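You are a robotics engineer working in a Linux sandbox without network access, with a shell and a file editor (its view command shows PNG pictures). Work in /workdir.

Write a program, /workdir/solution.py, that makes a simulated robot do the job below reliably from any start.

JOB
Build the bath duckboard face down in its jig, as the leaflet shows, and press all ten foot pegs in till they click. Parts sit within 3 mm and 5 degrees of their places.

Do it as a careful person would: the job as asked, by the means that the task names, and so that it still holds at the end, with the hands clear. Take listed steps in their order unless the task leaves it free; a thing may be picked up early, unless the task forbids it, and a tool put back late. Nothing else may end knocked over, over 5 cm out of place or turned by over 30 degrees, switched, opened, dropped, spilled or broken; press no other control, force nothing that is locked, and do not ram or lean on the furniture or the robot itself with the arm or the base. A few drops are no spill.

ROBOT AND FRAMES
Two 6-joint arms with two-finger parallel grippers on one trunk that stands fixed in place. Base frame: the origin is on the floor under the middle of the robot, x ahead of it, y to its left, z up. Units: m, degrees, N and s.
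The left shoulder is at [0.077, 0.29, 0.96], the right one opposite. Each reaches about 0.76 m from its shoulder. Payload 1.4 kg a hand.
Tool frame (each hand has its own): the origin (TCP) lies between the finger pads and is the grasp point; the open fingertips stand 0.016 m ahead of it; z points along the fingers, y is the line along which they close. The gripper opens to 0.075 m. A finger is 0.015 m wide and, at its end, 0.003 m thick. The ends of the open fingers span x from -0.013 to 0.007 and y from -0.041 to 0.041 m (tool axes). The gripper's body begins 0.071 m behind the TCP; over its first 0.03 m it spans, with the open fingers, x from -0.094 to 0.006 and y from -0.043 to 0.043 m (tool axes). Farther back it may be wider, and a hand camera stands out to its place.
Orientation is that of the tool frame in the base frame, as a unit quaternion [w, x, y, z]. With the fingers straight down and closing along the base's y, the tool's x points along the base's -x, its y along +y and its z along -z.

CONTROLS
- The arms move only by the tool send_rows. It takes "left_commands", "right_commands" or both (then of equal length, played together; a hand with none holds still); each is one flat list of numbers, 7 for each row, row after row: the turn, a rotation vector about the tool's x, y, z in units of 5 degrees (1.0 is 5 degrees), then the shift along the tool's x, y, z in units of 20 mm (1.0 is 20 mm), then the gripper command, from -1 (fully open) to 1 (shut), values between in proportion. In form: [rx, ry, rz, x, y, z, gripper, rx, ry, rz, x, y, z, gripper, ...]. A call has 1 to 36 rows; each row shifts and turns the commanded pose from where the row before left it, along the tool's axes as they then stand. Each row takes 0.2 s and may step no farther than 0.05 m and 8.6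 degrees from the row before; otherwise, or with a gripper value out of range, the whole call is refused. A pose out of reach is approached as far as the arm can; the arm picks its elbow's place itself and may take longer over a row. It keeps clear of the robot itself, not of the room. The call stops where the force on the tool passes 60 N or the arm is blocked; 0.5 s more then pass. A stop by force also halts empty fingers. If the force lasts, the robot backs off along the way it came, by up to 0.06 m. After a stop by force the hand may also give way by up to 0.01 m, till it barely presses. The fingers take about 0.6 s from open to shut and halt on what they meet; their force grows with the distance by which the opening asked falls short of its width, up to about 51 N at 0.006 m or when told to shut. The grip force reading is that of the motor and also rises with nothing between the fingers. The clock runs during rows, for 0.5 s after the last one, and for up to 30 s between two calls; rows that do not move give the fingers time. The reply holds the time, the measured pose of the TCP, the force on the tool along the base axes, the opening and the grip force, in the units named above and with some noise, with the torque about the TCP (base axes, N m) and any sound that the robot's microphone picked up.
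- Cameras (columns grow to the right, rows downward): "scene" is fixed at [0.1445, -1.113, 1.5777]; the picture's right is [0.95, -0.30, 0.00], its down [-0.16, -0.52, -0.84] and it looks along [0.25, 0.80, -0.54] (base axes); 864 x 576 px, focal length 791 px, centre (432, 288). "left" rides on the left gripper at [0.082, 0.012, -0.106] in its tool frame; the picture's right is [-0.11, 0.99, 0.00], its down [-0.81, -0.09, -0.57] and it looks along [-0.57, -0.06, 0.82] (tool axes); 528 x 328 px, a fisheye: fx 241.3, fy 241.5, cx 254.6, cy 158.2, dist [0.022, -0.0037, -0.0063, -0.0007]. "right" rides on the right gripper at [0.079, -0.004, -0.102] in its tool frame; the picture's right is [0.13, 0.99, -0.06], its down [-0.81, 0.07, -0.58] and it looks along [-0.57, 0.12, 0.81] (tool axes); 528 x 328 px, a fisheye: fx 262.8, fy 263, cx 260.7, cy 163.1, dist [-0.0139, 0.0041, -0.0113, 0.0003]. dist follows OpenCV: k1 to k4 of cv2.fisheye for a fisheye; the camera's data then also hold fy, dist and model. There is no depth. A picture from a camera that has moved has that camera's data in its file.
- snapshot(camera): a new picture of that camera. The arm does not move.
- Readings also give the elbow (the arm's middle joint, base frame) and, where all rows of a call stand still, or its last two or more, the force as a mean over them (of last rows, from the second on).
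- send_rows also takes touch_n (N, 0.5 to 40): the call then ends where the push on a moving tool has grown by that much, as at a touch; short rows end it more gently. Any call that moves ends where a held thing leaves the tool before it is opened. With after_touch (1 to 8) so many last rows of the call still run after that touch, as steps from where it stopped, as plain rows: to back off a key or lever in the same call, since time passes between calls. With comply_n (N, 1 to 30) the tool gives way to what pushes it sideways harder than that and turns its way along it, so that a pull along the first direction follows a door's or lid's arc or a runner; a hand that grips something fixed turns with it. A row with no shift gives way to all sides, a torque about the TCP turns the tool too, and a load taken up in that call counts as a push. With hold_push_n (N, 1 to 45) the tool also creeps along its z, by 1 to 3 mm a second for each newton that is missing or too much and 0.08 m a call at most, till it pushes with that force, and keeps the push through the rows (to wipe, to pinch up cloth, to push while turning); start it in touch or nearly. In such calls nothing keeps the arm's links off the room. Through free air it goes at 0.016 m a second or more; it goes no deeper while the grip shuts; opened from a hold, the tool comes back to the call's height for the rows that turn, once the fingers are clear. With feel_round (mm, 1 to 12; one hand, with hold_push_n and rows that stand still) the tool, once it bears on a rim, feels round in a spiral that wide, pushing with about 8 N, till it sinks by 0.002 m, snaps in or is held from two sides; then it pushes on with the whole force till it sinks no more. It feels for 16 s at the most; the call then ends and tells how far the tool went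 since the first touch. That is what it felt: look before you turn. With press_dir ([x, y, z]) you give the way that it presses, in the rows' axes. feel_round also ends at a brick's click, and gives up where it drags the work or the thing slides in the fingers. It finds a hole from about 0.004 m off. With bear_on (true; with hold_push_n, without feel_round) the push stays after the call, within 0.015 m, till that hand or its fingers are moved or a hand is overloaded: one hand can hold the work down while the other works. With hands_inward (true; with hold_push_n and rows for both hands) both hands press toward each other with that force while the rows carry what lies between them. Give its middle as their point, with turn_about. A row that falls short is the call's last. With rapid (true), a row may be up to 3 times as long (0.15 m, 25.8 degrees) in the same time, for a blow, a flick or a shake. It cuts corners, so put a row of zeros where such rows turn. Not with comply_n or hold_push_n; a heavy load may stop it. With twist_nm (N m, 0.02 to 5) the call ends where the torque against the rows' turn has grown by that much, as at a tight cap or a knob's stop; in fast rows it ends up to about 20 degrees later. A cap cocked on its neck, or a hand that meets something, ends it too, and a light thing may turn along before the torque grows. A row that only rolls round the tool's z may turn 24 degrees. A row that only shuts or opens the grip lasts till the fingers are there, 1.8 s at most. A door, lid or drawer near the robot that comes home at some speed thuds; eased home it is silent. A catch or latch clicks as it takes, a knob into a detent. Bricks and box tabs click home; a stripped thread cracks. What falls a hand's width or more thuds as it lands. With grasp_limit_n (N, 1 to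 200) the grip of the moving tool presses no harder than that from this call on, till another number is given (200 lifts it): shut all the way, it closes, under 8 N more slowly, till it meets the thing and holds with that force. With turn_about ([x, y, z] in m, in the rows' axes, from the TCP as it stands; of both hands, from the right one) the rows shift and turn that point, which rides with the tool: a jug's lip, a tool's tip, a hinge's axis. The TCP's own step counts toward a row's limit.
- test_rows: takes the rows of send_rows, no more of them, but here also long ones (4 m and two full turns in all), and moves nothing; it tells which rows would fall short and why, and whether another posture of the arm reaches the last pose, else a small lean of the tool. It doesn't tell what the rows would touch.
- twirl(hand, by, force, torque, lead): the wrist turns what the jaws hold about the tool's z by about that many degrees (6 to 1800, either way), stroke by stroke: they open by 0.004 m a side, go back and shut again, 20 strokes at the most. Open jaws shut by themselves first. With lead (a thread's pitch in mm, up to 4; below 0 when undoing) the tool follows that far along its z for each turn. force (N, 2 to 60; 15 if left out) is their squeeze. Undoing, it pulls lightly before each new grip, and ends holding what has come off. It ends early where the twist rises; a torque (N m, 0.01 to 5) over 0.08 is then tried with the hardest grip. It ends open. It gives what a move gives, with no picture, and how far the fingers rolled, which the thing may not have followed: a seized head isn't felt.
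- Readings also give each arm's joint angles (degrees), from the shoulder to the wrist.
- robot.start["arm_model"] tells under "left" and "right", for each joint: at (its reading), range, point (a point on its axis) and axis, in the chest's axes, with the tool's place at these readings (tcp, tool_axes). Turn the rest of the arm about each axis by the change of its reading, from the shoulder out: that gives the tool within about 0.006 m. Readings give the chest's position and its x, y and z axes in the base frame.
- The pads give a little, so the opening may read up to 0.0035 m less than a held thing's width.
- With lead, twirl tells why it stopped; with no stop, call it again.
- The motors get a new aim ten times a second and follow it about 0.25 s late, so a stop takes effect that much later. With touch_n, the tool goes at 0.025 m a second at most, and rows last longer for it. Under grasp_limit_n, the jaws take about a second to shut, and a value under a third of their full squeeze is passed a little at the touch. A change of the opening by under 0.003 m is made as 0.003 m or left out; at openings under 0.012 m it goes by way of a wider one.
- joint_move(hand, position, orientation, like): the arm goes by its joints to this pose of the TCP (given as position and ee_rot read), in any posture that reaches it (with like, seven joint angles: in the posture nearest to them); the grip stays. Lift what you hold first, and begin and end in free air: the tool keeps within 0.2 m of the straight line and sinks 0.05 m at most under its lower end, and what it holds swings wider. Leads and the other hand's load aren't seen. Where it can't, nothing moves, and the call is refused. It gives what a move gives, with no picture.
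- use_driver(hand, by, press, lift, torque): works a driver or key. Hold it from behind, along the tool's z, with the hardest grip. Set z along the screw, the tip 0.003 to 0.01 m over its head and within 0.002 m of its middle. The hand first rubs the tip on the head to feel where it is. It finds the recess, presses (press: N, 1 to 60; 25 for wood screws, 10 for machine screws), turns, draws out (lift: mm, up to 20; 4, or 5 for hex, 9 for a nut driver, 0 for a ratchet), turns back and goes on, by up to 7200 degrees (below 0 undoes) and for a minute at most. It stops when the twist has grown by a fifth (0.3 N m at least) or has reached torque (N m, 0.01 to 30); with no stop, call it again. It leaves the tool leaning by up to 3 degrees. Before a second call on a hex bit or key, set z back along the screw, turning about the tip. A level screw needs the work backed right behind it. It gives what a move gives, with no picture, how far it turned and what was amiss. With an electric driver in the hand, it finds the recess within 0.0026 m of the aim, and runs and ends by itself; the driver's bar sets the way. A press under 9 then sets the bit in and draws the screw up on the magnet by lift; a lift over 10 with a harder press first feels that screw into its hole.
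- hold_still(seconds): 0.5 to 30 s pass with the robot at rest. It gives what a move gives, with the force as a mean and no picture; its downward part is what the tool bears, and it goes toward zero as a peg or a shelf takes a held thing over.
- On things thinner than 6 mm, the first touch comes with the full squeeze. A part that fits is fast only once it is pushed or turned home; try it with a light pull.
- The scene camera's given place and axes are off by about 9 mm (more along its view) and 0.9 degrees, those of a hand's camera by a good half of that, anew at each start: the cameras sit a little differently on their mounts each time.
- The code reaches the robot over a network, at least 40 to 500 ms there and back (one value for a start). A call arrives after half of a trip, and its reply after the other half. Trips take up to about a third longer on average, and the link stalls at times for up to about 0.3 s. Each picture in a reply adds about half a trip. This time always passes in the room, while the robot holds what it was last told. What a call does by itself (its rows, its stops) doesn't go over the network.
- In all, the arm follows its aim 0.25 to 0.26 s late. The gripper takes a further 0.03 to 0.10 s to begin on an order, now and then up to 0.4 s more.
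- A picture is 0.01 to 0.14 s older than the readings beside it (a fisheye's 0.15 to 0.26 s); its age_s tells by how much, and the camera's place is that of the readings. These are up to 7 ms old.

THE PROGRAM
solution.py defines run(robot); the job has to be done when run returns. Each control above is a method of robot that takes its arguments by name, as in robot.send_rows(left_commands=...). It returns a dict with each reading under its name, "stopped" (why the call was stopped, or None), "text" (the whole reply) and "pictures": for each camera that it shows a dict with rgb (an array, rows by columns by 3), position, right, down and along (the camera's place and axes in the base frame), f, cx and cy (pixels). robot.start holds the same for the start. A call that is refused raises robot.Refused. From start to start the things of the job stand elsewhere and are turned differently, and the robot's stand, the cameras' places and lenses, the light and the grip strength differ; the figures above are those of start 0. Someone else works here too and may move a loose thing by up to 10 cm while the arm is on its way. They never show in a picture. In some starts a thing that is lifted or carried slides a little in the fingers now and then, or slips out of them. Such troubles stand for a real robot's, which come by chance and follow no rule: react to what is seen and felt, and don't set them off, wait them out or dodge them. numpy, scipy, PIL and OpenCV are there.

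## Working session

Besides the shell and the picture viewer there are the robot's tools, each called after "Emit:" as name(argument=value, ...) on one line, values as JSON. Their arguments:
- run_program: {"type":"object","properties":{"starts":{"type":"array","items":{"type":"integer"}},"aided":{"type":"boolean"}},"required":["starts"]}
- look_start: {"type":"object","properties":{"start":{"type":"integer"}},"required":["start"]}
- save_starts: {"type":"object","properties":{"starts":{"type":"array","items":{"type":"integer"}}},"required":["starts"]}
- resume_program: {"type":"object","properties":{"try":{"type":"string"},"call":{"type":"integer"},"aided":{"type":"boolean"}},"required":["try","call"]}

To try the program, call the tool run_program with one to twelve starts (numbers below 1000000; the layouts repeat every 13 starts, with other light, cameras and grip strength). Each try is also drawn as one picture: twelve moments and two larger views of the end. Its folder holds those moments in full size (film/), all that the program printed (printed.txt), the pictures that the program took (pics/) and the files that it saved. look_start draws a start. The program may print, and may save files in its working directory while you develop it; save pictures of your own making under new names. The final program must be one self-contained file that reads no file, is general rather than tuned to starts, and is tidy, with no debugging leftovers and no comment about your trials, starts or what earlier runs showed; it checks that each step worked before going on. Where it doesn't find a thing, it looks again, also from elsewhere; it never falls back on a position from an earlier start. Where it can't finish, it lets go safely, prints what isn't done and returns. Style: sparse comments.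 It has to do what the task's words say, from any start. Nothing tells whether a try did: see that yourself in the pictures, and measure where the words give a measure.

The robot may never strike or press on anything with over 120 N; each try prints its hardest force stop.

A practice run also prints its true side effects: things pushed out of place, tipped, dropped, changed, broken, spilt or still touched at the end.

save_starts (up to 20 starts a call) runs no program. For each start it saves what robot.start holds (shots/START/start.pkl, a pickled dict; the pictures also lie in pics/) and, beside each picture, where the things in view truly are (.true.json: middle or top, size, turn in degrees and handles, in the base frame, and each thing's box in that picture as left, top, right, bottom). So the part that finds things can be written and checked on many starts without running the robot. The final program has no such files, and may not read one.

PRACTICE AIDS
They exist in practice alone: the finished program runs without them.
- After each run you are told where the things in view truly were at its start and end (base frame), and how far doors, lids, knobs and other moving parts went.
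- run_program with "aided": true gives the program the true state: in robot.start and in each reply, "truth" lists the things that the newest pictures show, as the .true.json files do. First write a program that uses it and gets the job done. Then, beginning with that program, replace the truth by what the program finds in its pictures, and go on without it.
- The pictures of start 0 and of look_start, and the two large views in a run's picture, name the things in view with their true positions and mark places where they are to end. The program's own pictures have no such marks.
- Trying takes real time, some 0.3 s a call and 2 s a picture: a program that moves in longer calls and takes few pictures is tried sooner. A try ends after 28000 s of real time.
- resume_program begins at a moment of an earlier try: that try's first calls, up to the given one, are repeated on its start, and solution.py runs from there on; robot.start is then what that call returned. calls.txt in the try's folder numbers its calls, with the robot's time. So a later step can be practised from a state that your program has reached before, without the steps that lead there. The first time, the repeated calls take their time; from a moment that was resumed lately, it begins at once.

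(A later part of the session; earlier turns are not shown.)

```bash
cd /workdir && cat src/pegs.py
```

```text
Hop = collections.namedtuple("Hop", "peg arm grasp opening goal")
ANGLES, HOLDS = 72, 74
TILTS = np.arange(-35, 61, 5) * DEG
LEANS = np.arange(-24, 25, 8) * DEG
Pinch = collections.namedtuple("Pinch", "along low opening lengthwise drawback")
PINCHES = [Pinch(0.0, 0.0, 0.032, False, 0.0),  # round the head
           Pinch(0.011, 0.001, 0.046, True, 2.0),  # from head to tip
           Pinch(0.015, 0.003, 0.020, False, 1.5),  # round the shank
           Pinch(0.0, 0.012, 0.026, True, 2.0)]  # by the head's faces, above the shank
PINCHED, PIVOTED = [1, 2.2, 0.1, 2, 0.5, 2], [2, 10, 0.1, 3, 0.5, 5]
GRIP_DEPTH = 0.002  # how far the fingertips reach past the middle of a head that is to be pressed


def level_frame(T):
    """A level frame at a peg's head that turns with a lying peg."""
    return pose(about(2, 0 if stance(T) else np.arctan2(-T[1, 2], -T[0, 2])), apply(T, HEAD))


def peg_grasps(T, scale, cramped):
    """Sets of tool poses round a peg, each with its opening, its costs and the holds that result.

    A hold is the peg's angle in the fingers in steps of 5 degrees; in the last two they close along it.
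    """
    frame, tip, way = level_frame(T), -T[:3, 2], stance(T)
    cramped = cramped and not way
    for along, low, opening, lengthwise, drawback in PINCHES[:1 if way else 4 if cramped else 2]:
        yaw, tilt, lean, aside = choices(np.arange(0, 360, 10 if way else 15 if cramped else 90) * DEG,
                                         TILTS[TILTS >= 0] if way > 0 else TILTS, [0] if way else LEANS,
                                         [0, -0.004, 0.004] if cramped else [0])
        R = frame[:3, :3] @ tool_axes(yaw, tilt, lean)
        local = tip @ R
        skew = np.abs(np.arcsin(np.minimum(np.abs(local[:, 1]), 1)) / DEG - 90 * lengthwise)
        angle = np.arctan2(local[:, 0], local[:, 2]) / DEG
        ahead = (np.abs(angle) < 63) & (not lengthwise)
        keep = (skew < 40) & (~ahead | ((skew < 10) & (along == 0)))
        back = np.where(ahead & (way == 0), GRIP_DEPTH - (local @ (fingertips(0) - PADS).T).max(1), along)
        middle = frame[:3, 3] + np.outer(back, tip) + np.outer(aside, frame[:3, 1])
        poses = tips_at(R, middle, frame[2, 3] + (-GRIP_DEPTH if way else low - scale * HEAD_R), opening)
        costs = (drawback + (lean / (12 * DEG)) ** 2 + (skew / 20) ** 2 + 50 * np.abs(aside)
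                 + 0.3 * (tilt / (30 * DEG) - 0.6) ** 2 + (np.maximum(tilt / DEG - (50 if way else 40), 0) / 6) ** 2)
        holds = np.where(lengthwise, ANGLES + (local[:, 1] > 0), np.round(angle / 5).astype(int) % ANGLES)
        yield poses[keep], opening, costs[keep], holds[keep]


class Pegger(Builder):
    """Brings the pegs to their holes and presses them home."""

    def __init__(self, robot):
        super().__init__(robot)
        self.home, self.clicked, self.presses = {}, 0, collections.Counter()
        self.sweep = None

    @property
    def tip(self):
        return -PEG_L * self.scale * UP

    def sockets(self):
        return [(bar, hole * self.scale) for bar in self.all_of("batten") if self.in_jig(bar) for hole in BATTEN_HOLES]

    def mouth(self, index):
        bar, hole = self.sockets()[index]
        return apply(bar.T, hole)

    def open_sockets(self):
        return [k for k in range(len(self.sockets())) if k not in self.home]

    def socket_of(self, peg):
        """The number of the hole in which a peg stands, or None."""
        for k in self.open_sockets():
            sunk = self.mouth(k)[2] - apply(peg.T, self.tip)[2]
            if stance(peg.T) > 0 and norm((peg.place - self.mouth(k))[:2]) < 0.007 and sunk > 0.007:
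                return k
        return None

    def loose_pegs(self):
        return [peg for peg in self.all_of("peg") if peg not in self.home.values()]

    def note_pegs(self, view, focus=np.inf):
        """Adds the pegs that a view shows; those near its focus count as seen well."""
        if not any(self.refit(view, block, [0.2, 0.2, 1.5, 3, 3, 0.5]) or len(trace(view, block.shape, block.T)[0]) < 40
                   for block in self.all_of("block")):
            self.note_block(view)
        shape, things = PegShape(self.scale), self.all_of("jig", "block", "slat", "batten")
        guesses = [*usual_pegs(view, self.scale, self.level, things, map(self.mouth, self.open_sockets())),
                   *(leaning_pegs(view, self.scale, self.level, things) if self.sweep else ())]
        for found in find_pegs(view, shape, guesses, things, self.all_of("peg")):
            peg = Thing("peg", shape, found.T)
            peg.doubt = 1.5 * inv(found.information)
            at_block = stance(peg.T) > 0 and found.count >= 24 and not self.in_jig(peg)
            peg.sure = at_block or norm((peg.place - focus)[:2]) < 0.04
            note("found peg", "ULD"[1 - stance(peg.T)], apply(peg.T, HEAD) * 1000, -peg.T[:3, 2], found.support, found.count)
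            self.things.append(peg)

    def inspect(self, point, distance=0.17):
        """Looks closely at a spot and notes anew what lies there."""
        point = np.minimum(point, [1, 1, self.level + 0.03])
        self.forget([peg for peg in self.loose_pegs() if norm((peg.place - point)[:2]) < 0.03])
        self.note_pegs(self.look_at(self.nearest(point), point, distance), point)

    def views_of(self, kind):
        for x, y in ((0.04, 0), (0, -0.08), (0.11, 0), (0, 0.08), (-0.08, 0)):
            for point in [apply(thing.T, [x, y, 0]) for thing in self.all_of(kind)]:
                with contextlib.suppress(Failure):
                    yield self.look_at(self.nearest(point), point, 0.25 if kind == "block" else 0.2)

    def survey_pegs(self):
        """Makes sure of the pegs that are known; while none of them is promising, looks ever farther afield."""
        while True:
            if doubtful := [peg for peg in self.loose_pegs() if not peg.sure]:
                self.inspect(apply(doubtful[0].T, 2 * HEAD))
                continue
            if any(self.snags_at(peg.T) < 2 for peg in self.loose_pegs()):
                return
            self.sweep = self.sweep or itertools.chain(self.views_of("block"), self.overviews(), self.views_of("jig"),
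                                                       self.views(), self.views_of("block"), self.views())
            if not (view := next(self.sweep, None)):
                return
            self.note_pegs(view)

    def peg_lay_bys(self):
        """Poses for a lying peg on the free table between the arms."""
        spots = np.c_[(*choices([0.29, 0.26, 0.33], [-0.08, 0.08, 0.0], [self.level - MAT + HEAD_R * self.scale]),)]
        fixed = [thing for thing in self.things if thing.kind != "peg"]
        room = np.minimum(*(np.minimum(clearance(shift(spots), np.zeros((1, 4)), things, 0) - enough, 0)
                            for things, enough in ((fixed, 0.069), (self.things, 0.04))))
        roomiest = spots[np.argsort(-room, kind="stable")[:2]]
        return [lying(spot, yaw * DEG, self.scale) for spot in roomiest for yaw in range(0, 360, 15)]

    def posture(self, arm, poses):
        q = arm.motors(poses)
        return strain(arm, poses) + 0.1 * q[..., 4] ** 2 + 0.05 * q[..., 5] ** 2

    def grip_costs(self, arm, T, real):
        """For each hold, the cost of the best hand round a peg at this pose, and that hand's pose and opening."""
        table, best = np.full(HOLDS, np.inf), {}
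        floor = min(apply(T, HEAD)[2] - HEAD_R, self.level) - 0.004
        skip = [] if real else self.loose_pegs()
        for poses, opening, costs, holds in peg_grasps(T, self.scale, real):
            costs = costs + self.posture(arm, poses) + real * self.reluctance(T, holds)
            able = np.flatnonzero(np.isfinite(costs))
            costs[able] += crowding(self.gap(poses[able], opening, skip, floor) + 0.0015, 0.0055) * 2
            for k in able:
                if costs[k] < table[holds[k]]:
                    table[holds[k]], best[holds[k]] = costs[k], (inv(level_frame(T)) @ poses[k], opening)
        return table, best

    def next_hop(self):
        """Shares the pegs out among the holes; returns the first carry of the cheapest route."""
        pegs, lay_bys, empty = self.loose_pegs(), self.peg_lay_bys(), self.open_sockets()
        stations = [peg.T for peg in pegs] + lay_bys + [shift(self.mouth(k) + HEAD_H * self.scale * UP) for k in empty]
        first, last = len(pegs), len(pegs) + len(lay_bys)
        grips = [[self.grip_costs(arm, T, k < first) for k, T in enumerate(stations)] for arm in self.arms]
        takes = np.array([[table for table, _ in row] for row in grips])

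        def hop(source, costs, goal):
            side, hold = np.unravel_index(costs.argmin(), costs.shape)
            return Hop(pegs[source], self.arms[side], *grips[side][source][1][hold], goal)

        for source, peg in enumerate(pegs):
            if self.socket_of(peg) is not None and np.isfinite(takes[:, source].min()):
                return hop(source, takes[:, source], self.socket_of(peg))
        puts = takes.copy()
        slanted = [np.roll(takes[:, first:last, :ANGLES], k, 2) + 0.2 * k * k for k in range(-4, 5)]
        puts[:, first:last, :ANGLES] = np.min(slanted, 0)
        puts[:, :first] = takes[:, last:] = np.inf
        puts[:, last:] += [[30 * self.presses[k]] for k in empty]
        carries = takes[:, :, None] + puts[:, None] + 4
        carries[:, [k for k, peg in enumerate(pegs) if self.in_jig(peg)], last:] = np.inf
        hops = carries.min((0, 3))
        routes = csgraph.shortest_path(hops)
        totals = np.minimum(routes[:first, last:], 1000)
        # The arms press least hard at the far holes, so these come first, while the parts can still give.
        far = [100 * max(norm((self.mouth(k) - BASES[self.nearest(self.mouth(k)).side])[:2]), 0.55) for k in empty]
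        source, socket = min(zip(*linear_sum_assignment(totals)), key=lambda pair: (totals - far)[pair])
        note("routes", [totals[pair] for pair in zip(*linear_sum_assignment(totals))])
        if totals[source, socket] == 1000:
            self.forget(pegs)
            raise Failure("no peg is within reach")
        target = (hops[source] + routes[:, last + socket]).argmin()
        return hop(source, carries[:, source, target], (lay_bys + empty)[target - first])

    def see_peg(self, view, peg):
        """Makes sure of a peg's place, unless something stands in the way."""
        others = [thing for thing in self.all_of("jig", "block", "slat", "batten", "peg") if thing is not peg]
        shown, whole = (len(trace(view, peg.shape, peg.T, screens)[0]) for screens in (others, ()))
        if self.socket_of(peg) is not None:
            self.see_standing(view, peg, self.socket_of(peg))
        elif stance(peg.T) or shown > 0.7 * whole > 18:
            doubt = peg.doubt + covariance([2, 2, 0, 1.5, 1.5, 1.5])
            if not self.refit(view, peg, doubt, 0.55) and self.snags_at(peg.T) < 2:
                raise Failure("the peg is not where it was")

    def see_standing(self, view, peg, index):
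        """Finds how far a peg sticks out of its hole."""
        self.refit(view, self.sockets()[index][0], [0.2, 0.1, 0.2, 0.5, 0.5, 0.3])
        peg.T = shift(self.mouth(index) + (HEAD_H + 0.005) * UP)
        if not self.refit(view, peg, [2, 2, 0.1, 0.7, 0.7, 5], 0.55):
            raise Failure("the peg is not in its hole")

    def take_peg(self, arm, peg, grasp, opening):
        def over(height):
            return shift(height * UP) @ level_frame(peg.T) @ grasp

        arm.opening = opening
        self.travel(arm, over(0.03))
        self.see_peg(self.look(arm), peg)
        arm.settle(over(0.014 if stance(peg.T) > 0 else 0.02))
        arm.slide(over(0 if stance(peg.T) > 0 else -0.004))
        note("at grasp", six(inv(over(0)) @ arm.T) * U6, "dz", (arm.T - over(0))[2, 3] * 1000)
        if norm((arm.T - over(0))[:3, 3]) > 0.012:
            raise Failure("the hand did not get to the peg")
        arm.grip(0)
        note("closed", arm.width * 1000)
        if arm.width < 0.002:
            raise Failure("the fingers did not close on the peg")
        local = inv(arm.T) @ peg.T
        lengthwise = arm.width > 0.022 or 0.0058 < arm.width < 0.011
        axis = unit(local[:3, 2] * ([0, 1, 0] if lengthwise else [1, 0, 1]) + [1e-6, 0, 0])
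        across = unit(np.cross([0, 1, 0], axis))
        R = np.c_[across, np.cross(axis, across), axis]
        pivot = self.tip / 2 if arm.width > 0.022 else HEAD
        arm.held, arm.hold = peg, pose(R, apply(local, pivot) * [1, 0, 1] - R @ pivot)
        note("hold", apply(arm.hold, HEAD) * 1000, np.arctan2(-arm.hold[0, 2], -arm.hold[2, 2]) / DEG)

    def draw_out(self, arm):
        """Lifts the held peg clear; a dither frees one that binds in the block."""
        start = arm.T
        arm.lift(0.036)
        for height in (0.036, 0.045, 0.06, 0.0):
            note("drawn", (arm.T - start)[:3, 3] * 1000)
            if (arm.T - start)[2, 3] > 0.029:
                return
            arm.glide(shift(height * UP) @ start)
        arm.held = None
        raise Failure("the peg sticks fast")

    def put_axes(self, arm, T, pivot, leans, floor):
        """The best tool axes that bring the held peg to a pose, leant about a point of it if need be."""
        roll, lean = choices(np.arange(0, 360, 5) * DEG, np.array(leans) * DEG)
        poses = T @ shift(pivot) @ pose(about(2, roll) @ about(1, lean), np.zeros(3)) @ shift(-pivot) @ inv(arm.hold)
        costs = self.posture(arm, poses) + (lean / (6 * DEG)) ** 2 + (poses[:, 2, 1] / 0.25) ** 2
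        opening = arm.width + 0.008
        best, cost = cheapest(costs, lambda some: crowding(self.gap(poses[some], opening, [arm.held], floor), 0.004))
        if best is None:
            raise Failure("the peg cannot be put there as it is held")
        note("put", cost, "tilt", -np.arcsin(poses[best, 2, 0]) / DEG, "lean", lean[best] / DEG, "q", arm.motors(poses[best]) / DEG)
        return poses[best]

    def lay_peg(self, arm, T):
        peg, floor = arm.held, self.level - MAT
        tool = self.put_axes(arm, T, HEAD, range(-90, 91, 5), floor - 0.008)
        lowest = min(apply(tool @ arm.hold, self.tip)[2], apply(tool, hand_balls(arm.width)[:, :3])[:, 2].min(), floor)
        tool = shift((floor - lowest) * UP) @ tool
        self.travel(arm, shift(0.02 * UP) @ tool)
        arm.slide(shift(-0.002 * UP) @ tool)
        peg.T, arm.held = arm.T @ arm.hold, None
        note("laid", (arm.T - tool)[:3, 3] * 1000, apply(peg.T, HEAD) * 1000, -peg.T[:3, 2])
        arm.grip(arm.width + 0.004)
        arm.grip(arm.width + 0.006)
        arm.lift(0.03)
        self.inspect(apply(peg.T, 2 * HEAD))

    def insert(self, arm, index):
        """Sets the held peg's shank into a hole, trying where the hole most likely is after each miss."""
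        bar = self.sockets()[index][0]

        def plan():
            home = shift(self.mouth(index) + (HEAD_H + 0.002) * UP)
            R = self.put_axes(arm, home, self.tip, range(-6, 7, 2), self.level)[:3, :3]
            return R, about(2, arm.motors(pose(R, self.mouth(index)))[0])

        def over(offset, height):
            return pose(R, self.mouth(index) + axes @ [*offset, height] - R @ apply(arm.hold, self.tip))

        def miss():
            return (apply(arm.T @ arm.hold, self.tip) - self.mouth(index)) @ axes

        for _ in self.till_jig_shows():
            R, axes = plan()
            self.travel(arm, over((0, 0), 0.03))
            self.refit(self.see_held(arm, PINCHED), bar, [0.2, 0.1, 0.2, 0.5, 0.5, 0.3])
        note("hold", apply(arm.hold, HEAD) * 1000, np.arctan2(-arm.hold[0, 2], -arm.hold[2, 2]) / DEG)
        R, axes = plan()
        spots = np.mgrid[-18:19, -8:9].transpose(1, 2, 0) * 0.0005
        chance, drift = 1 / (1 + ((spots / [0.003, 0.0013]) ** 2).sum(2)) ** 2, np.array([0.001, 0.0])
        for attempt in range(18):
            aim = spots.reshape(-1, 2)[ndimage.gaussian_filter(chance, 2).argmax()]
            arm.settle(over(aim - drift, 0.007))
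            if attempt % 4 == 0:
                view = self.see_held(arm, [0.5, 1.5, 0.1, 0.5, 0.3, 0.5], PIVOTED if attempt else PINCHED)
                self.refit(view, bar, [0.1, 0.1, 0.1, 0.5, 0.5, 0.3])
                note("hold", apply(arm.hold, HEAD) * 1000, np.arctan2(-arm.hold[0, 2], -arm.hold[2, 2]) / DEG)
            above = miss()
            arm.slide(over(aim - drift, -0.008))
            landed = miss()
            note("try", aim * 1000, drift * 1000, "above", above * 1000, "landed", landed * 1000)
            if landed[2] < -0.0015:
                arm.bear(over(landed[:2], -0.006), [3, 5, 7, 7, 7], 1.2)
                note("deeper", miss() * 1000)
                if miss()[2] < -0.007:
                    return
            # A tip that misses skids outward, so the hole is nowhere along its track.
            track = np.linspace([min(landed[0], aim[0]), landed[1]], landed[:2], 6)
            chance *= 1 - 0.75 * np.exp(-(norm(spots[:, :, None] - track, axis=3).min(2) / 0.0013) ** 4)
            drift += 0.45 * np.clip(landed[:2] - aim, -0.003, [0.0012, 0.003])
            arm.lift(0.007)
        raise Failure("the peg did not go into its hole")

    def press(self, arm, index):
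        """Presses the held peg ever harder till it clicks, twisting it to and fro so that it does not bind."""
        peg, arm.held, before = arm.held, None, arm.clicks
        top = (arm.T @ arm.hold)[:3, 3]
        twist = about(2, 12 * DEG * np.sin(np.arange(1, 13) * np.pi / 6))
        poses = pose(twist, [*top[:2], self.mouth(index)[2] + HEAD_H + 0.002]) @ shift(-top) @ arm.T
        self.presses[index] += 1
        with contextlib.suppress(Failure):
            for force in (15, 19, 22, 24, 24, 27, 27, 31):
                arm.bear(poses, np.full(len(poses), force), 1.0)
                note("push", force, ((arm.T @ arm.hold)[:3, 3] - self.mouth(index) - HEAD_H * UP) @ about(2, arm.q[0]) * 1000, arm.reply[arm.side + "_force"] @ about(2, arm.q[0]), true("peg", top), arm.clicks - before)
                if arm.clicks > before:
                    break
            arm.bear(poses[-1], force * np.array([1, 1, 0.55, 0.3, 0.1, 0.03]))
        peg.T = arm.T @ arm.hold
        note("eased", (peg.place - self.mouth(index) - HEAD_H * UP) * 1000)
        if arm.clicks == before and self.refit(self.look(arm), peg, PIVOTED, 0.7) and self.socket_of(peg) is None:
            arm.held, arm.hold = peg, inv(arm.T) @ peg.T
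            raise Failure("the peg is not in its hole")
        peg.T = shift(self.mouth(index) + (HEAD_H + 0.005) * UP)
        arm.grip(0.03)
        arm.lift(0.025)

    def release_peg(self, arm, peg):
        """Lays down a peg that is still held, or else just draws the hand back."""
        peg.sure = False
        if arm.held:
            peg.T = arm.T @ arm.hold
        if arm.held and arm.width > 0.002:
            with contextlib.suppress(Failure):
                arm.lift(0.03)
                spot = max(self.peg_lay_bys(), key=lambda T: T[0, 2] - norm(T[:3, 3] - BASES[arm.side]))
                return self.lay_peg(arm, spot)
        with contextlib.suppress(Failure):
            self.let_go(arm, 0.012)

    def move_peg(self, peg, arm, grasp, opening, goal):
        note("HOP", "ULD"[1 - stance(peg.T)], peg.place * 1000, arm.side, "tilt", -np.arcsin(grasp[2, 0]) / DEG, "lean", np.arcsin(grasp[2, 1]) / DEG, "open", opening * 1000, goal if isinstance(goal, int) else "lay-by")
        source, before, standing = peg.place, arm.clicks, self.socket_of(peg) is not None
        try:
            self.take_peg(arm, peg, grasp, opening)
            if not standing:
                self.draw_out(arm)
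                if not isinstance(goal, int):
                    return self.lay_peg(arm, goal)
                if not 0.011 < arm.width < 0.02:
                    raise Failure("the peg is not held by its head")
                self.insert(arm, goal)
            self.press(arm, goal)
        except Failure as trouble:
            note("FAILED", trouble, arm.width * 1000)
            self.snags.append(source)
            self.release_peg(arm, peg)
        if isinstance(goal, int) and (arm.clicks > before or self.presses[goal] > 4):
            self.home[goal], peg.T, self.sweep = peg, shift(self.mouth(goal) + HEAD_H * self.scale * UP), None
            self.clicked += arm.clicks > before
            checkpoint(self, f"peg{len(self.home)}")

    def press_all(self):
        for view in self.views_of("block"):
            self.note_pegs(view)
            if len(self.all_of("peg")) >= len(self.sockets()):
                break
        for _ in range(60):
            if not self.open_sockets():
                return
            self.seek_jig()
            with contextlib.suppress(Failure):
                self.survey_pegs()
                if not self.loose_pegs():
                    return
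                self.move_peg(*self.next_hop())
```

```bash
cd /workdir && python sm.py 051 172 168 2>&1 | cut -c1-260 | head -90; ls runs/051_start172; cat src/x22.py; cat dev.py; cat src/debug.py
```

```text
== 172 MOVED  MOVED  | c75 s4l inf | c76 s4l inf | c77 s4l inf | c78 s4l inf | c79 s4l inf | c80 s4l inf | c81 s4l inf | c82 s4l inf | c83 s4l inf | c84 s4l inf | c85 s4l inf | c86 s4l inf | c87 s4l inf | c88 s4l inf | c89 s4l inf | c90 s4l inf | c91 s4l inf |
== 168 MOVED  | c50 s0l 0 | c63 s0r 4 m3 z-0.6 | c82 s1l 5 m4 z-1.0 | c103 s2l 2 FAILED it is not where it was 48.70 
 c110 p34 s2l 1.88 m3 z-0.1 | c127 s3l 1 m2 z0.4 | c141 s4l 1 m2 z-0.2 | c157 b1l 2 m4 z-0.1 | c176 b0r 0 m2 z0.0 | c208 p71 Ur t30 l0 o32>5 w14 x1 snap19 z-0.7 | c226 p74 Ur t20 l0 o32>9 w14 x1 snap19 z0.1 | c243 p77 Ur t20 l0 o32>7 w14 x1 snap19 z-0.3 | c260
 c290 p85 Ur t25 l0 o32>6 w14 x1 snap19 z-0.5 | c308 p88 Ur t30 l0 o32>4 w14 x3 snap19 z-0.9 | c333 p91 Lr t30 l0 o32>lay-by w0 FAILED the fingers did not close on the peg 0.00 
 c342 p93 Lr t15 l0 o32>lay-by w14 | c355 p95 Lr t-35 l0 o32>0 w14 x2 snap19 z-0.6 | c375 p98 Lr t20 l0 o32>lay-by w14 | c390 p100 Ll t-35 l0 o32>3 w14 x1 snap19 z0.0 | c409 p103 Lr t20 l0 o32>lay-by w14 | c426 p105 Ll t-35 l0 o32>2 w14 x1 snap19 z-0.4 | c567 
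calls.txt
film
film.png
kept.pkl
notes.txt
pics
printed.txt
solution.py


def run(robot):
    robot.start = dict(robot.hold_still(seconds=0.5))
    robot.start["pictures"] = {c: robot.snapshot(camera=c)["pictures"][c] for c in ("scene", "left", "right")}
    job = Pegger(robot)
    for arm in job.arms:
        arm.resync()
    job.seek_jig()
    job.calibrate(job.arms[0])
    job.lay_all("slat")
import pickle,json,glob,sys,os
for f in [f for f in 'kin cam shapes fit find belief arm plan world job pegs debug'.split() if os.path.exists(f'/workdir/src/{f}.py')]:
    exec(open(f'/workdir/src/{f}.py').read())
from mont import mont
np.set_printoptions(precision=4,suppress=True,linewidth=170)
def truth(s):
    th={}
    for c in ['scene','left','right']:
        for t in json.load(open(f'/workdir/shots/{s}/pics/000_{c}.true.json'))['things']: th[(t['name'],tuple(t['centre']))]=t
    return list(th.values())
def start(s): return pickle.load(open(f'/workdir/shots/{s}/start.pkl','rb'))
def bgr(a): return np.ascontiguousarray(np.clip(a,0,255).astype(np.uint8)[...,::-1])
def tool0(st,side):
    m=st['arm_model'][side]
    return pose(Rotation.from_matrix(np.array(m['tool_axes']).T).as_matrix(), np.array(m['tcp']) + [0, 0, 0.96])
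def survey(s):
    d=pickle.load(open(f'/workdir/runs/007_start{s}/log.pkl','rb'))
    return d['start'],[e for e in d['log'] if e['kind']=='pic']

def qread(r,side):
    a=np.array(r[side+'_joint angles'])[[0,1,3,4,5,6]]; a[4]-=90
    q=a*DEG*([-1,1,1,1,1,-1] if side=='left' else [1,1,1,1,-1,1])
    T=forward(side,q);J=jacobian(side,q); w=r[side+'_ee_rot']
    e=np.r_[(r[side+'_position']-T[:3,3])/1e-4,rotvec(Rotation.from_quat(w[1:]+w[:1]).as_matrix()@T[:3,:3].T)/8e-4,np.zeros(6)]
    return q+np.linalg.lstsq(np.r_[J[:3]/1e-4,J[3:]/8e-4,np.eye(6)/6e-4],e,rcond=None)[0]
def draw(v,items,k=2,mask=False):
    im=cv2.resize(bgr(v.rgb*(0.6+0.4*v.usable[...,None]) if mask else v.rgb),None,fx=k,fy=k,interpolation=cv2.INTER_CUBIC)
    for S,T in items:
        for u in (trace(v,S,T)[1]+0.5)*k-0.5: cv2.circle(im,tuple(int(round(x*8)) for x in u),8,(0,0,255),-1,cv2.LINE_AA,3)
    return im
def jig_truth(th):
    j=[t for t in th if 'jig' in t['name']][0]; s=(j['size'][0]+j['size'][1])/0.51
    return pose(rot([0,0,j['yaw']*DEG]),j['centre'][:2]+[j['foot_top_z'][0]+0.010*s]),s
U6=np.array([1/DEG]*3+[1e3]*3)
def shape_of(kind,s):
    return {'jig':lambda:jig_shape(s),'slat':lambda:drilled_shape(s,SLAT,SLAT_HOLES),'batten':lambda:drilled_shape(s,BATTEN,BATTEN_HOLES),'block':lambda:drilled_shape(s,BLOCK,[]),'peg':lambda:PegShape(s)}[kind]()
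def rundir(r): return sorted(glob.glob(f'/workdir/runs/*_start{r}'))[-1] if '_' not in str(r) else f'/workdir/runs/{r}'
def kept(r):
    K=unflat(pickle.load(open(rundir(r)+'/kept.pkl','rb')))
    class L:
        def __len__(s): return len(K)
        def __getitem__(s,i):
            v=copy.copy(K[i][0]); v.usable=np.float32(np.unpackbits(v.usable)).reshape(v.rgb.shape[:2]); v.rgb=np.float32(v.rgb); return [v]+K[i][1:]
    return L()


import json, pickle, time, traceback, os
U6 = np.array([1 / DEG] * 3 + [1e3] * 3)
KEPT, CALLS, PENDING = [], [0, 0], []
def fmt(x):
    if isinstance(x, (float, np.floating)): return f'{x:.2f}'
    if isinstance(x, (np.ndarray, list, tuple)) and np.asarray(x).dtype.kind in 'fib': return '[' + ' '.join(f'{v:.1f}' if abs(v) >= 1 else f'{v:.2f}' for v in np.ravel(x)) + ']'
    return str(x)
NOTES = open('notes.txt', 'w') if 'runs' in os.getcwd() or not os.path.exists('dev.py') else None
def note(*a):
    print(f'c{CALLS[0]} t{CALLS[1]:.0f} p{len(KEPT) + len(PENDING) - 1}', *map(fmt, a), file=NOTES, flush=True)
TRUTH = []
def true(name, point):
    near = [np.array(t['centre']) for t in TRUTH if name in t['name']]
    return min(near, key=lambda c: norm(c - point)) * 1000 if near else ''
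def flush():
    for bench, view in PENDING:
        v = copy.copy(view); v.rgb = np.uint8(v.rgb + .5); v.usable = np.packbits(v.usable > .5)
        KEPT.append((v, [(t.kind, t.T.copy()) for t in bench.things if t.kind != 'furniture'], bench.scale, bench.level, {a.side: (a.T, a.width) for a in bench.arms}))
    PENDING.clear()
def keep(bench, view):
    flush(); PENDING.append((bench, view))
class Spy:
    def __init__(s, robot): s.r = robot; s.start = robot.start; s.Refused = robot.Refused
    def __getattr__(s, name):
        def call(**kw):
            flush(); CALLS[0] += 1
            reply = getattr(s.r, name)(**kw)
            CALLS[1] = reply.get('clock', CALLS[1]); TRUTH[:] = reply.get('truth') or []
            for line in reply.get('text', '').split('\n'):
                if name != 'snapshot' and not line.startswith(('clock', 'left_', 'right_', 'chest', 'left joints', 'right joints', 'stops so')): note('SAID', line)
            return reply
        return call
def checkpoint(bench, name):
    robot = bench.robot; bench.robot = None; sweep = bench.sweep; bench.sweep = None
    for a in bench.arms: a.robot = None
    pickle.dump(flat(bench), open(f'{name}.pkl', 'wb')); note('CHECKPOINT', name)
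    bench.robot = robot; bench.sweep = sweep
    for a in bench.arms: a.robot = robot
def flat(x, seen=None):
    seen = {} if seen is None else seen
    if id(x) in seen: return seen[id(x)]
    if type(x).__name__ in globals() and hasattr(x, '__dict__'):
        d = seen[id(x)] = {'__class__': type(x).__name__}; d.update({k: flat(v, seen) for k, v in vars(x).items()}); return d
    if type(x) is dict: return {k: flat(v, seen) for k, v in x.items()}
    if isinstance(x, (list, tuple)): return [flat(v, seen) for v in x]
    return x
def unflat(x, seen=None):
    seen = {} if seen is None else seen
    if id(x) in seen: return seen[id(x)]
    if isinstance(x, dict) and '__class__' in x:
        o = seen[id(x)] = object.__new__(globals()[x['__class__']]); vars(o).update({k: unflat(v, seen) for k, v in x.items() if k != '__class__'}); return o
    if type(x) is dict: return {k: unflat(v, seen) for k, v in x.items()}
    if isinstance(x, list): return [unflat(v, seen) for v in x]
    return x
def restore(robot, path):
    bench = unflat(pickle.load(open(path, 'rb'))); bench.robot = robot
    for a in bench.arms: a.robot = robot
    if robot: robot.start = {'pictures': {c: dict(json.load(open(os.path.dirname(path) + f'/pics/000_{c}.json')), rgb=cv2.imread(os.path.dirname(path) + f'/pics/000_{c}.png')[..., ::-1]) for c in ('scene', 'left', 'right')}}
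    for k, v in dict(jig_lost=False, berths=[]).items(): vars(bench).setdefault(k, v)
    for a in bench.arms: vars(a).setdefault('clicks', 0)
    for t in bench.things: vars(t).setdefault('face', 0)
    return bench
def run(robot, inner=globals().get('run')):
    t0 = time.time(); c0 = time.process_time()
    try: inner(Spy(robot))
    except Exception: note(traceback.format_exc()); print(traceback.format_exc()[-500:])
    finally:
        flush(); pickle.dump(flat(KEPT), open('kept.pkl', 'wb')); note('real', time.time() - t0, 'cpu', time.process_time() - c0)
```

```bash
cd /workdir && cat sm.py; python sm.py 051 168 | cut -c1200-3000; cat runs/051_start172/printed.txt | tail -5; sed -n '/^c40 /,/^c76 /p' runs/051_start172/notes.txt | cut -c1-200 | head -70
```

```text
# sm.py RUN START... : compact story of each try
import sys,re,glob
for s in sys.argv[2:]:
    out=[];tries=miss=0;push=None
    for l in open(glob.glob(f'runs/{sys.argv[1]}_start{s}')[0]+'/notes.txt'):
        w=l.split()
        if len(w)<4 or not re.match(r'c\d+$',w[0]): out.append(l.strip()[:100]); continue
        k=w[3]; nums=lambda: [float(x) for x in re.findall(r'-?\d+\.?\d*',' '.join(w[4:]))]
        if k=='plan': out.append(f"\n {w[0]} {w[2]} {w[4][0]}{w[5]}{w[6][0]} {w[7]}" if not out or 'FAIL' in out[-1] else f"| {w[0]} {w[4][0]}{w[5]}{w[6][0]} {float(w[7]):.0f}"); miss=0
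        elif k=='miss': miss+=1
        elif k=='LEFT': out.append(f"m{miss} z{nums()[5]:.1f}")
        elif k=='HOP': out.append(f"\n {w[0]} {w[2]} {w[4]}{w[8][0]} t{float(w[10]):.0f} l{float(w[12]):.0f} o{float(w[14]):.0f}>{w[15]}"); tries=0
        elif k=='closed' and len(w)==5: out.append(f"w{float(w[4]):.0f}")
        elif k=='try': tries+=1
        elif k=='push':
            if w[4]=='15': out.append(f"x{tries}"); first=None
            if w[-1]=='1': first=w[4]
            push=w[4]
        elif k=='eased': out.append(f"snap{first} z{nums()[2]:.1f}")
        elif k in('FAILED','STOP','MOVED','RESTLESS'): out.append(k+' '+' '.join(w[4:])[:50])
    t=' '.join(out); t=re.sub(r'(z-?\d+\.\d|w\d+) \n',r'\1 |',t)
    print('==',s,t)




Stopped: not every slat is seated
Not in place: 5 slat(s), 2 batten(s), 10 peg(s)
```

View /workdir/runs/051_start172/film.png

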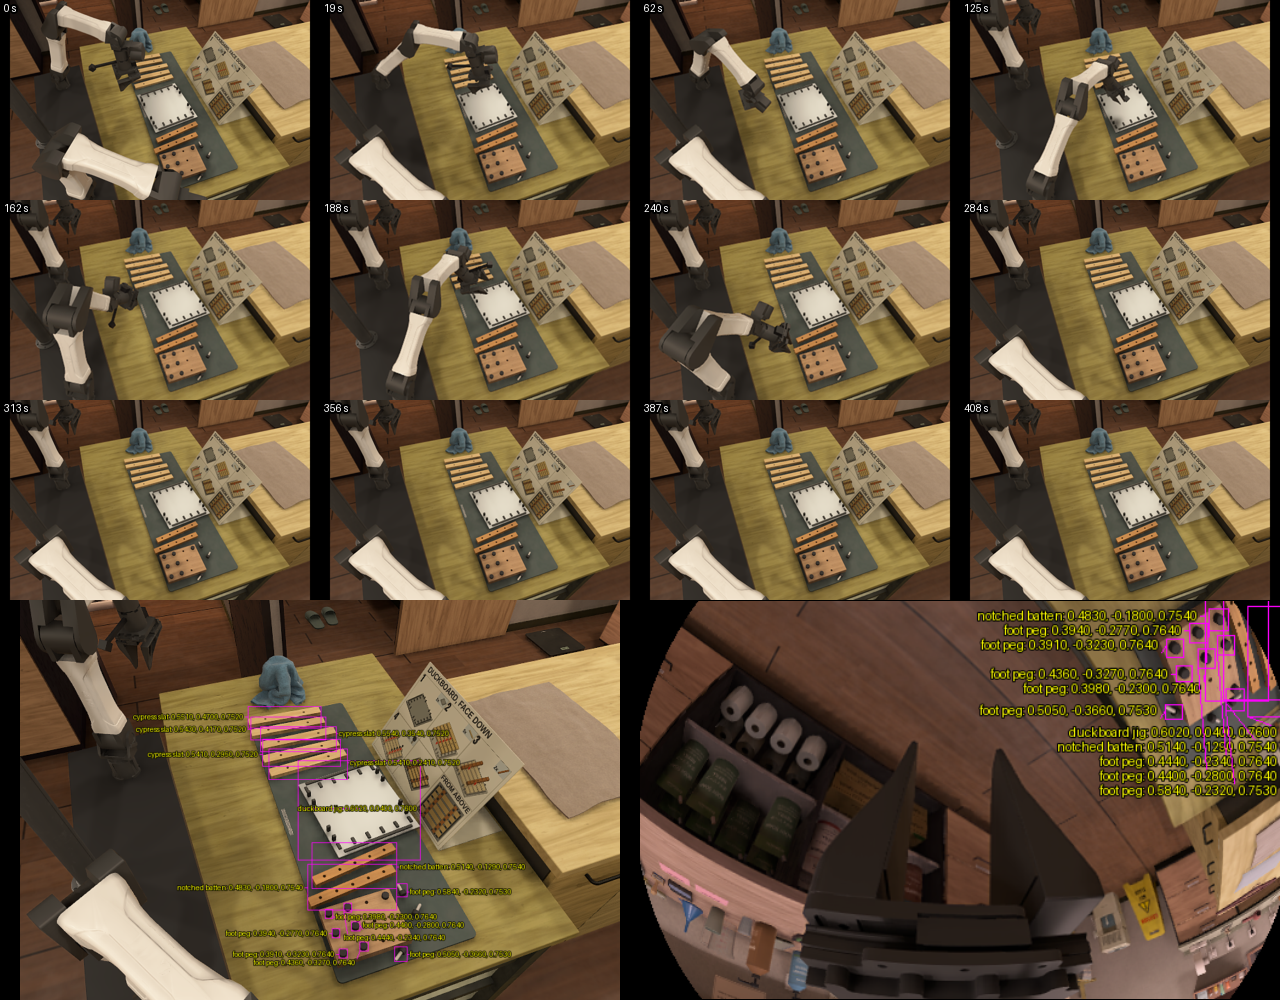

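```bash
cd /workdir && grep -E '^c(3[5-9]|4[0-9]|5[0-5]) ' runs/051_start172/notes.txt | cut -c1-170 | head -40; python sm.py 051 168 | tail -2 | cut -c150-900; cat src/belief.py
```

```text
c38 t133 p9 mount right [-0.27 -0.08 -0.33 1.4 2.7 -2.1] [0.80 0.89 0.88 0.88]
c38 t133 p9   jig right 0.98 249 [-0.66 0.34 -3.4 12.0 -10.2 -0.35] 3.17
c38 t133 p10   jig right 0.96 171 [0.12 0.37 0.03 -0.13 0.79 0.96] 0.50
c38 t133 p11   jig right 0.91 197 [0.19 0.07 0.11 -0.75 0.03 1.5] 1.46
c38 t133 p12   jig right 0.96 237 [-0.10 -0.15 0.04 0.42 -1.1 -0.98] 0.94
c41 t145 p13   jig right 0.90 288 [0.17 0.52 0.24 -1.4 -0.67 3.1] 2.21
c43 t153 p14   jig right 0.88 202 [0.18 -0.09 -0.15 2.4 0.73 0.05] 2.51
c45 t162 p15   jig right 0.33 97 [-0.30 -0.50 -0.58 8.7 -1.0 -3.8] 16.07
c45 t162 p15   slack right 0.42 136 [0.02 -0.29 -0.20 7.6 27.9 0.08] 22.29
c47 t167 p16   jig right 0.33 113 [-0.29 -0.39 -0.43 7.5 -0.51 -3.8] 13.20
c47 t167 p16   slack right 0.35 118 [-0.10 -0.20 0.04 7.9 -12.0 -0.46] 5.48
c47 t167 p17 MOVED
c49 t175 p17   jig scene 0.07 25 [0.02 -0.00 -0.01 -0.06 0.14 0.09] 0.24
c49 t175 p17   slack scene 0.40 148 [0.06 0.04 0.17 6.7 -12.1 -0.76] 5.62
c50 t175 p18   jig scene 0.96 357 [0.10 0.01 0.01 0.10 -0.08 0.33] 0.23
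d not close on the peg 0.00 
14 x1 snap19 z0.0 | c409 p103 Lr t20 l0 o32>lay-by w14 | c426 p105 Ll t-35 l0 o32>2 w14 x1 snap19 z-0.4 | c567 p157 Lr t20 l0 o32>lay-by w14 | c582 p159 Ll t-35 l0 o32>1 w14 x5 snap24 z-0.3


class Belief:
    """Kalman estimate of the parts' scale, the jig's place and the errors of the arms and cameras."""

    def __init__(self, scene_pose):
        mm = 0.001
        spreads = {"scale": [0.04], "level": [0.015], "jig": [0.1] * 3,
                   "scene": [0.7 * DEG] * 3 + [6 * mm, 6 * mm, 12 * mm]}
        for side in BASES:
            spreads.update({(side, "base"): np.r_[np.array([0.25, 0.2, 0.1]) * DEG, 2.5 * mm, 2.5 * mm, 1.5 * mm],
                            (side, "joints"): np.array([0.7, 0.8, 0.5, 2, 1.6, 3]) * DEG,
                            (side, "sag"): np.array([0.01, 0.6, 0.8, 1.3, 1.5, 0.01]) * DEG,
                            (side, "play"): np.full(6, 0.1 * DEG),
                            (side, "tool"): [0.25 * DEG] * 3 + [0.5 * mm, 0.4 * mm, 1.0 * mm],
                            (side, "drift"): np.array([0.12, 0.08, 0.1, 0.2, 0.2, 0.2]) * DEG})
        ends = np.cumsum([len(s) for s in spreads.values()])
        self.index = {key: np.arange(end - len(s), end) for (key, s), end in zip(spreads.items(), ends)}
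        self.spread = np.concatenate(list(spreads.values()))
        self.x, self.P = np.zeros(ends[-1]), np.diag(self.spread ** 2)
        self.x[:2] = 0.97, 0.745
        stoop = np.zeros(ends[-1])
        for side in BASES:
            self.x[self.index[side, "sag"]] = np.array([0, 0.9, 1.0, 2.5, -5.2, 0]) * DEG
            self.x[self.index[side, "tool"][3:]] = -0.9 * mm, 0, -1.5 * mm
            stoop[self.index[side, "base"][1]] = 0.8 * DEG  # the trunk's pitch, which both arms share
        self.x -= stoop
        self.P += np.outer(stoop, stoop)
        self.scene_pose, self.mounts = scene_pose, {}

    @property
    def scale(self):
        return self.x[0]

    @property
    def level(self):
        """Height of the mat's top."""
        return self.x[1]

    def hand(self, side, q, way=0.0, x=None):
        """True tool pose at motor angles q, when the joints last moved the given way."""
        x = self.x if x is None else x
        base, joints, sag, play, tool, drift = (x[self.index[side, key]] for key in
                                                ("base", "joints", "sag", "play", "tool", "drift"))
        T = forward(side, q + joints + sag * levers(q) - play * way + drift)
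        T[:3, 3] -= BASES[side]
        return pose(rot(base[:3]), base[3:] + BASES[side]) @ T @ nudge(tool)

    def motors(self, side, T):
        """Motor angles for one true tool pose or many."""
        base, joints, sag, tool, drift = (self.x[self.index[side, key]] for key in
                                          ("base", "joints", "sag", "tool", "drift"))
        q = inverse(side, shift(BASES[side]) @ inv(pose(rot(base[:3]), base[3:] + BASES[side])) @ T @ inv(nudge(tool)))
        q = q - joints - drift
        return q - sag * levers(q - sag * levers(q))

    def camera(self, name, state, x=None):
        x = self.x if x is None else x
        if name == "scene":
            return self.scene_pose @ nudge(x[self.index["scene"]])
        return self.hand(name, *state, x) @ self.mounts[name]

    def jig(self, x=None):
        scale, level, px, py, yaw = (self.x if x is None else x)[:5]
        return pose(about(2, yaw), [px, py, level + scale * PLATE])

    def put_jig(self, T):
        k = self.index["jig"]
        self.x[k] = T[0, 3], T[1, 3], self.x[k[2]] + wrap(yaw_of(T) - self.x[k[2]], np.pi)
        self.P[k], self.P[:, k] = 0, 0
        self.loosen_jig(0.015)

    def loosen_jig(self, distance):
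        k = np.r_[self.index["level"], self.index["jig"]]
        self.P[k, k] += (distance * np.array([0.3, 1, 1, 5])) ** 2

    def moved(self, side, travel):
        k, keep = self.index[side, "drift"], np.exp(-0.1 - travel / (25 * DEG))
        self.x[k] *= keep
        self.P[k] *= keep
        self.P[:, k] *= keep
        self.P[k, k] += (1 - keep ** 2) * self.spread[k] ** 2

    def expect(self, camera, state):
        """How each unknown shifts the jig as that camera sees it, and the doubt that follows."""
        frame = inv(self.jig()) @ self.camera(camera, state)
        H = np.zeros((6, len(self.x)))
        for key, index in self.index.items():
            if key in ("scale", "level", "jig", camera) or key[0] == camera:
                for k in index:
                    x = self.x.copy()
                    x[k] += 1e-5
                    seen = inv(self.camera(camera, state, x)) @ self.jig(x)
                    seen[:3, 3] *= self.x[0] / x[0]
                    H[:, k] = six(frame @ seen) / 1e-5
        return H, H @ self.P @ H.T + covariance([0.12, 0.12, 0.05, 0.2, 0.2, 0.4])

    def update(self, H, doubt, found):
        gain = self.P @ H.T
        self.x = self.x + gain @ np.linalg.solve(doubt, found.step)
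        self.P = self.P - gain @ np.linalg.solve(found.information @ doubt + np.eye(6), found.information) @ gain.T
        self.P = (self.P + self.P.T) / 2
```

```bash
cd /workdir && cat src/kin.py; grep -E '^c(4[3-9][0-9]|5[0-7][0-9]) ' runs/051_start168/notes.txt | grep -v '  jig\|slack' | cut -c1-150 | head -50
```

```text
"""Builds the bath duckboard face down in its jig: five slats, two battens, then ten foot pegs."""
import collections
import contextlib
import copy
import itertools

import cv2
import numpy as np
from numpy.linalg import inv, norm
from scipy import ndimage
from scipy.optimize import linear_sum_assignment
from scipy.sparse import csgraph
from scipy.spatial.transform import Rotation

UP = np.array([0.0, 0.0, 1.0])
DEG = np.pi / 180
BASES = {"left": np.array([0.06, 0.3, 0.96]), "right": np.array([0.06, -0.3, 0.96])}
LINKS = np.array([0.02, 0.264, 0.25224, 0.074])
CRANK = -13.76 * DEG
TOOL = np.array([0.044, 0.0, 0.1663])
LOWEST = np.array([-140, -80, 28, -85, -83, -114]) * DEG
HIGHEST = np.array([140, 114, 170, 85, 83, 114]) * DEG


def unit(v):
    return v / norm(v, axis=-1, keepdims=True)


def rot(vector):
    return cv2.Rodrigues(np.asarray(vector, float))[0]


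def rotvec(matrix):
    return Rotation.from_matrix(matrix).as_rotvec()


def wrap(angle, period=2 * np.pi):
    return (angle + period / 2) % period - period / 2


def heading(yaw):
    return np.array([np.cos(yaw), np.sin(yaw), 0.0])


def pose(R, p):
    T = np.zeros(np.broadcast_shapes(np.shape(R)[:-2], np.shape(p)[:-1]) + (4, 4))
    T[..., :3, :3], T[..., :3, 3], T[..., 3, 3] = R, p, 1
    return T


def apply(T, points):
    return np.asarray(points) @ np.swapaxes(T[..., :3, :3], -1, -2) + (T[:3, 3] if T.ndim == 2 else T[..., None, :3, 3])


def nudge(step):
    return pose(rot(step[:3]), step[3:6])


def six(T):
    return np.r_[rotvec(T[:3, :3]), T[:3, 3]]


def shift(vector):
    return pose(np.eye(3), vector)


def spin(yaw):
    return pose(about(2, yaw), np.zeros(3))


def yaw_of(T):
    return np.arctan2(T[1, 0], T[0, 0])


def about(axis, angle):
    """Turns about a base axis (0, 1 or 2), for one angle or an array of them."""
    angle = np.asarray(angle, float)
    i, j = (axis + 1) % 3, (axis + 2) % 3
    R = np.zeros(angle.shape + (3, 3))
    R[..., axis, axis] = 1
    R[..., i, i] = R[..., j, j] = np.cos(angle)
    R[..., j, i], R[..., i, j] = np.sin(angle), -np.sin(angle)
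    return R


def tool_axes(yaw, tilt=0.0, lean=0.0):
    """Fingers down, then tilted ahead about their closing line, then leant to the left."""
    return about(2, yaw) @ about(0, lean) @ about(1, np.pi - np.asarray(tilt))


def joints_at(side, q):
    """Shoulder, elbow and the two wrist points."""
    out = heading(q[0])
    angles = np.array([np.pi / 2, q[1], q[1] + q[2] + CRANK, q[1] + q[2] + q[3]])[:, None]
    return BASES[side] + np.cumsum(LINKS[:, None] * (np.sin(angles) * out + np.cos(angles) * UP), 0)


def forward(side, q):
    R = about(2, q[0]) @ about(1, q[1] + q[2] + q[3]) @ about(0, -q[4]) @ about(2, q[5])
    return pose(R, joints_at(side, q)[3] + R @ TOOL)


def inverse(side, T):
    """Joint angles for one tool pose or many."""
    R = T[..., :3, :3]
    wrist = T[..., :3, 3] - R @ TOOL - BASES[side]
    yaw = np.arctan2(wrist[..., 1], wrist[..., 0])
    local = about(2, -yaw) @ R
    pitch = np.arctan2(local[..., 0, 2], local[..., 2, 2]) % (2 * np.pi)
    r = np.hypot(wrist[..., 0], wrist[..., 1]) - LINKS[0] - LINKS[3] * np.sin(pitch)
    z = wrist[..., 2] - LINKS[3] * np.cos(pitch)
    upper, fore = LINKS[1:3]
    bend = np.arccos(np.clip((r * r + z * z - upper ** 2 - fore ** 2) / (2 * upper * fore), -1, 1))
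    lift = np.arctan2(r, z) - np.arctan2(fore * np.sin(bend), upper + fore * np.cos(bend))
    return np.stack([yaw, lift, bend - CRANK, pitch - lift - bend + CRANK, np.arcsin(np.clip(local[..., 1, 2], -1, 1)),
                     np.arctan2(local[..., 1, 0], local[..., 1, 1])], -1)


def jacobian(side, q, point=(0, 0, 0)):
    """Shift of a tool point (rows 0-2) and turn (rows 3-5) per joint, in base axes."""
    T, (shoulder, elbow, wrist, flange) = forward(side, q), joints_at(side, q)
    across = heading(q[0] + np.pi / 2)
    axes = np.array([UP, across, across, across, np.cross(unit(flange - wrist), across), T[:3, 2]])
    pivots = np.array([BASES[side], shoulder, elbow, wrist, flange, flange])
    return np.r_[np.cross(axes, apply(T, point) - pivots).T, axes.T]


def levers(q):
    """Lever of the hand's weight about each joint."""
    upper, fore, hand = np.moveaxis(np.cumsum(q[..., 1:4], -1), -1, 0)
    wrist = 0.14 * np.sin(hand)
    elbow = wrist + LINKS[2] * np.sin(fore + CRANK)
    return np.stack([0 * hand, elbow + LINKS[1] * np.sin(upper), elbow, wrist, 0.07 * np.sin(q[..., 4]), 0 * hand], -1)
c431 t1456 p106 at grasp [0.07 0.17 -0.02 -0.38 -1.0 -1.2] dz 0.77
c432 t1458 p106 closed 13.90
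c432 t1458 p106 hold [6.1 0.00 15.0] 56.03
c433 t1460 p106 drawn [-1.2 0.94 35.3]
c433 t1460 p106 put 0.00 tilt 56.03 lean 0.00 q [-26.5 39.4 115.4 -32.1 1.4 2.6]
c435 t1468 p107   refit peg 0.90 38 [0.43 0.90 -0.00 0.39 0.04 -0.34]
c435 t1468 p107   refit batten 1.00 41 [0.00 -0.02 -0.01 0.48 -0.48 -0.45]
c435 t1468 p107 hold [6.2 0.08 15.5] 56.93
c435 t1468 p107 put 0.00 tilt 56.93 lean 0.00 q [-26.3 39.4 116.5 -34.1 1.1 2.5]
c437 t1473 p108   refit peg 0.81 35 [-0.11 0.62 0.00 -0.08 0.02 -0.06]
c437 t1473 p108   refit peg 0.82 36 [-0.43 0.28 0.00 -0.28 0.18 0.00]
c437 t1473 p108   refit batten 0.93 43 [0.00 0.02 -0.03 0.03 -0.05 0.01]
c437 t1473 p108 hold [6.3 0.09 15.4] 57.55
c438 t1475 p108 try [0.00 0.00] [1.0 0.00] above [-2.7 -0.04 6.2] landed [-0.58 -0.29 -6.5]
c439 t1477 p108 deeper [-2.6 -0.17 -11.0]
c440 t1481 p108 push 15 [-4.8 -3.4 -4.7] [1.3 1.5 12.3]  0
c441 t1484 p108 SAID heard: snap
c441 t1484 p108 push 19 [-7.4 -3.8 -9.8] [4.2 0.37 14.3]  1
c442 t1487 p108 eased [-0.27 -0.49 -0.44]
c444 t1490 p108 CHECKPOINT peg9
c447 t1505 p109   refit block 0.79 38 [-0.00 0.02 -0.06 -1.1 -0.30 0.13]
c449 t1511 p110   refit block 1.00 31 [-0.00 -0.00 0.03 0.36 0.82 0.08]
c451 t1516 p111   refit block 0.71 41 [-0.01 0.02 0.11 -0.92 -0.40 0.10]
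c453 t1522 p112   refit block 0.73 33 [-0.01 0.00 0.06 1.4 1.8 -0.14]
c455 t1528 p113   refit block 0.78 36 [0.00 -0.00 -0.28 -0.26 0.01 -0.00]
c457 t1536 p114   refit block 0.71 41 [0.01 0.03 -0.02 0.83 -1.7 -0.03]
c458 t1536 p115   refit block 0.71 41 [0.01 0.03 0.03 0.05 -0.01 -0.02]
c462 t1554 p116   refit block 0.00 0 [0.00 0.00 0.00 0.00 0.00 0.00]
c465 t1575 p116 ASTRAY right [40.8 64.4 46.8 53.7 -17.9 -98.4] [0.33 -1.9 4.3 -2.7 -0.10 0.21] [-0.53 0.23 -0.41 0.37 -0.12 -0.81]
c468 t1579 p117   refit block 0.00 0 [0.00 0.00 0.00 0.00 0.00 0.00]
c473 t1602 p118   refit block 0.00 0 [0.00 0.00 0.00 0.00 0.00 0.00]
c475 t1608 p119   refit block 0.00 0 [0.00 0.00 0.00 0.00 0.00 0.00]
c479 t1627 p120   refit block 1.00 31 [-0.05 -0.00 0.27 -0.27 0.93 0.07]
c481 t1636 p121   refit block 0.71 41 [0.01 0.03 -0.26 0.20 -1.00 -0.03]
c482 t1636 p122   refit block 0.71 41 [0.01 0.03 0.00 0.05 -0.02 -0.02]
c486 t1653 p123   refit block 0.00 0 [0.00 0.00 0.00 0.00 0.00 0.00]
c488 t1659 p124   refit block 0.00 0 [0.00 0.00 0.00 0.00 0.00 0.00]
c490 t1665 p125   refit block 0.00 0 [0.00 0.00 0.00 0.00 0.00 0.00]
c492 t1670 p126   refit block 0.00 0 [0.00 0.00 0.00 0.00 0.00 0.00]
c496 t1689 p127   refit block 0.79 41 [-0.06 -0.02 0.26 -0.33 1.3 -0.07]
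c498 t1695 p128   refit block 0.84 41 [0.00 -0.04 -0.17 -0.06 -1.4 -0.11]
c500 t1701 p129   refit block 0.86 32 [0.01 -0.03 0.02 -0.16 -0.14 -0.05]
c504 t1719 p130   refit block 0.00 0 [0.00 0.00 0.00 0.00 0.00 0.00]
c506 t1726 p131   refit block 0.00 0 [0.00 0.00 0.00 0.00 0.00 0.00]
c508 t1732 p132   refit block 0.00 0 [0.00 0.00 0.00 0.00 0.00 0.00]
c510 t1738 p133   refit block 0.00 0 [0.00 0.00 0.00 0.00 0.00 0.00]
c514 t1753 p134   refit block 0.77 27 [-0.01 -0.01 -0.02 0.40 1.7 0.08]
c516 t1760 p135   refit block 0.71 41 [0.00 0.02 -0.05 -1.0 -2.0 -0.11]
c518 t1766 p136   refit block 1.00 9 [-0.00 0.00 -0.10 0.19 0.78 0.01]
c520 t1772 p137   refit block 0.73 41 [0.01 -0.03 0.10 1.2 2.8 -0.18]
```

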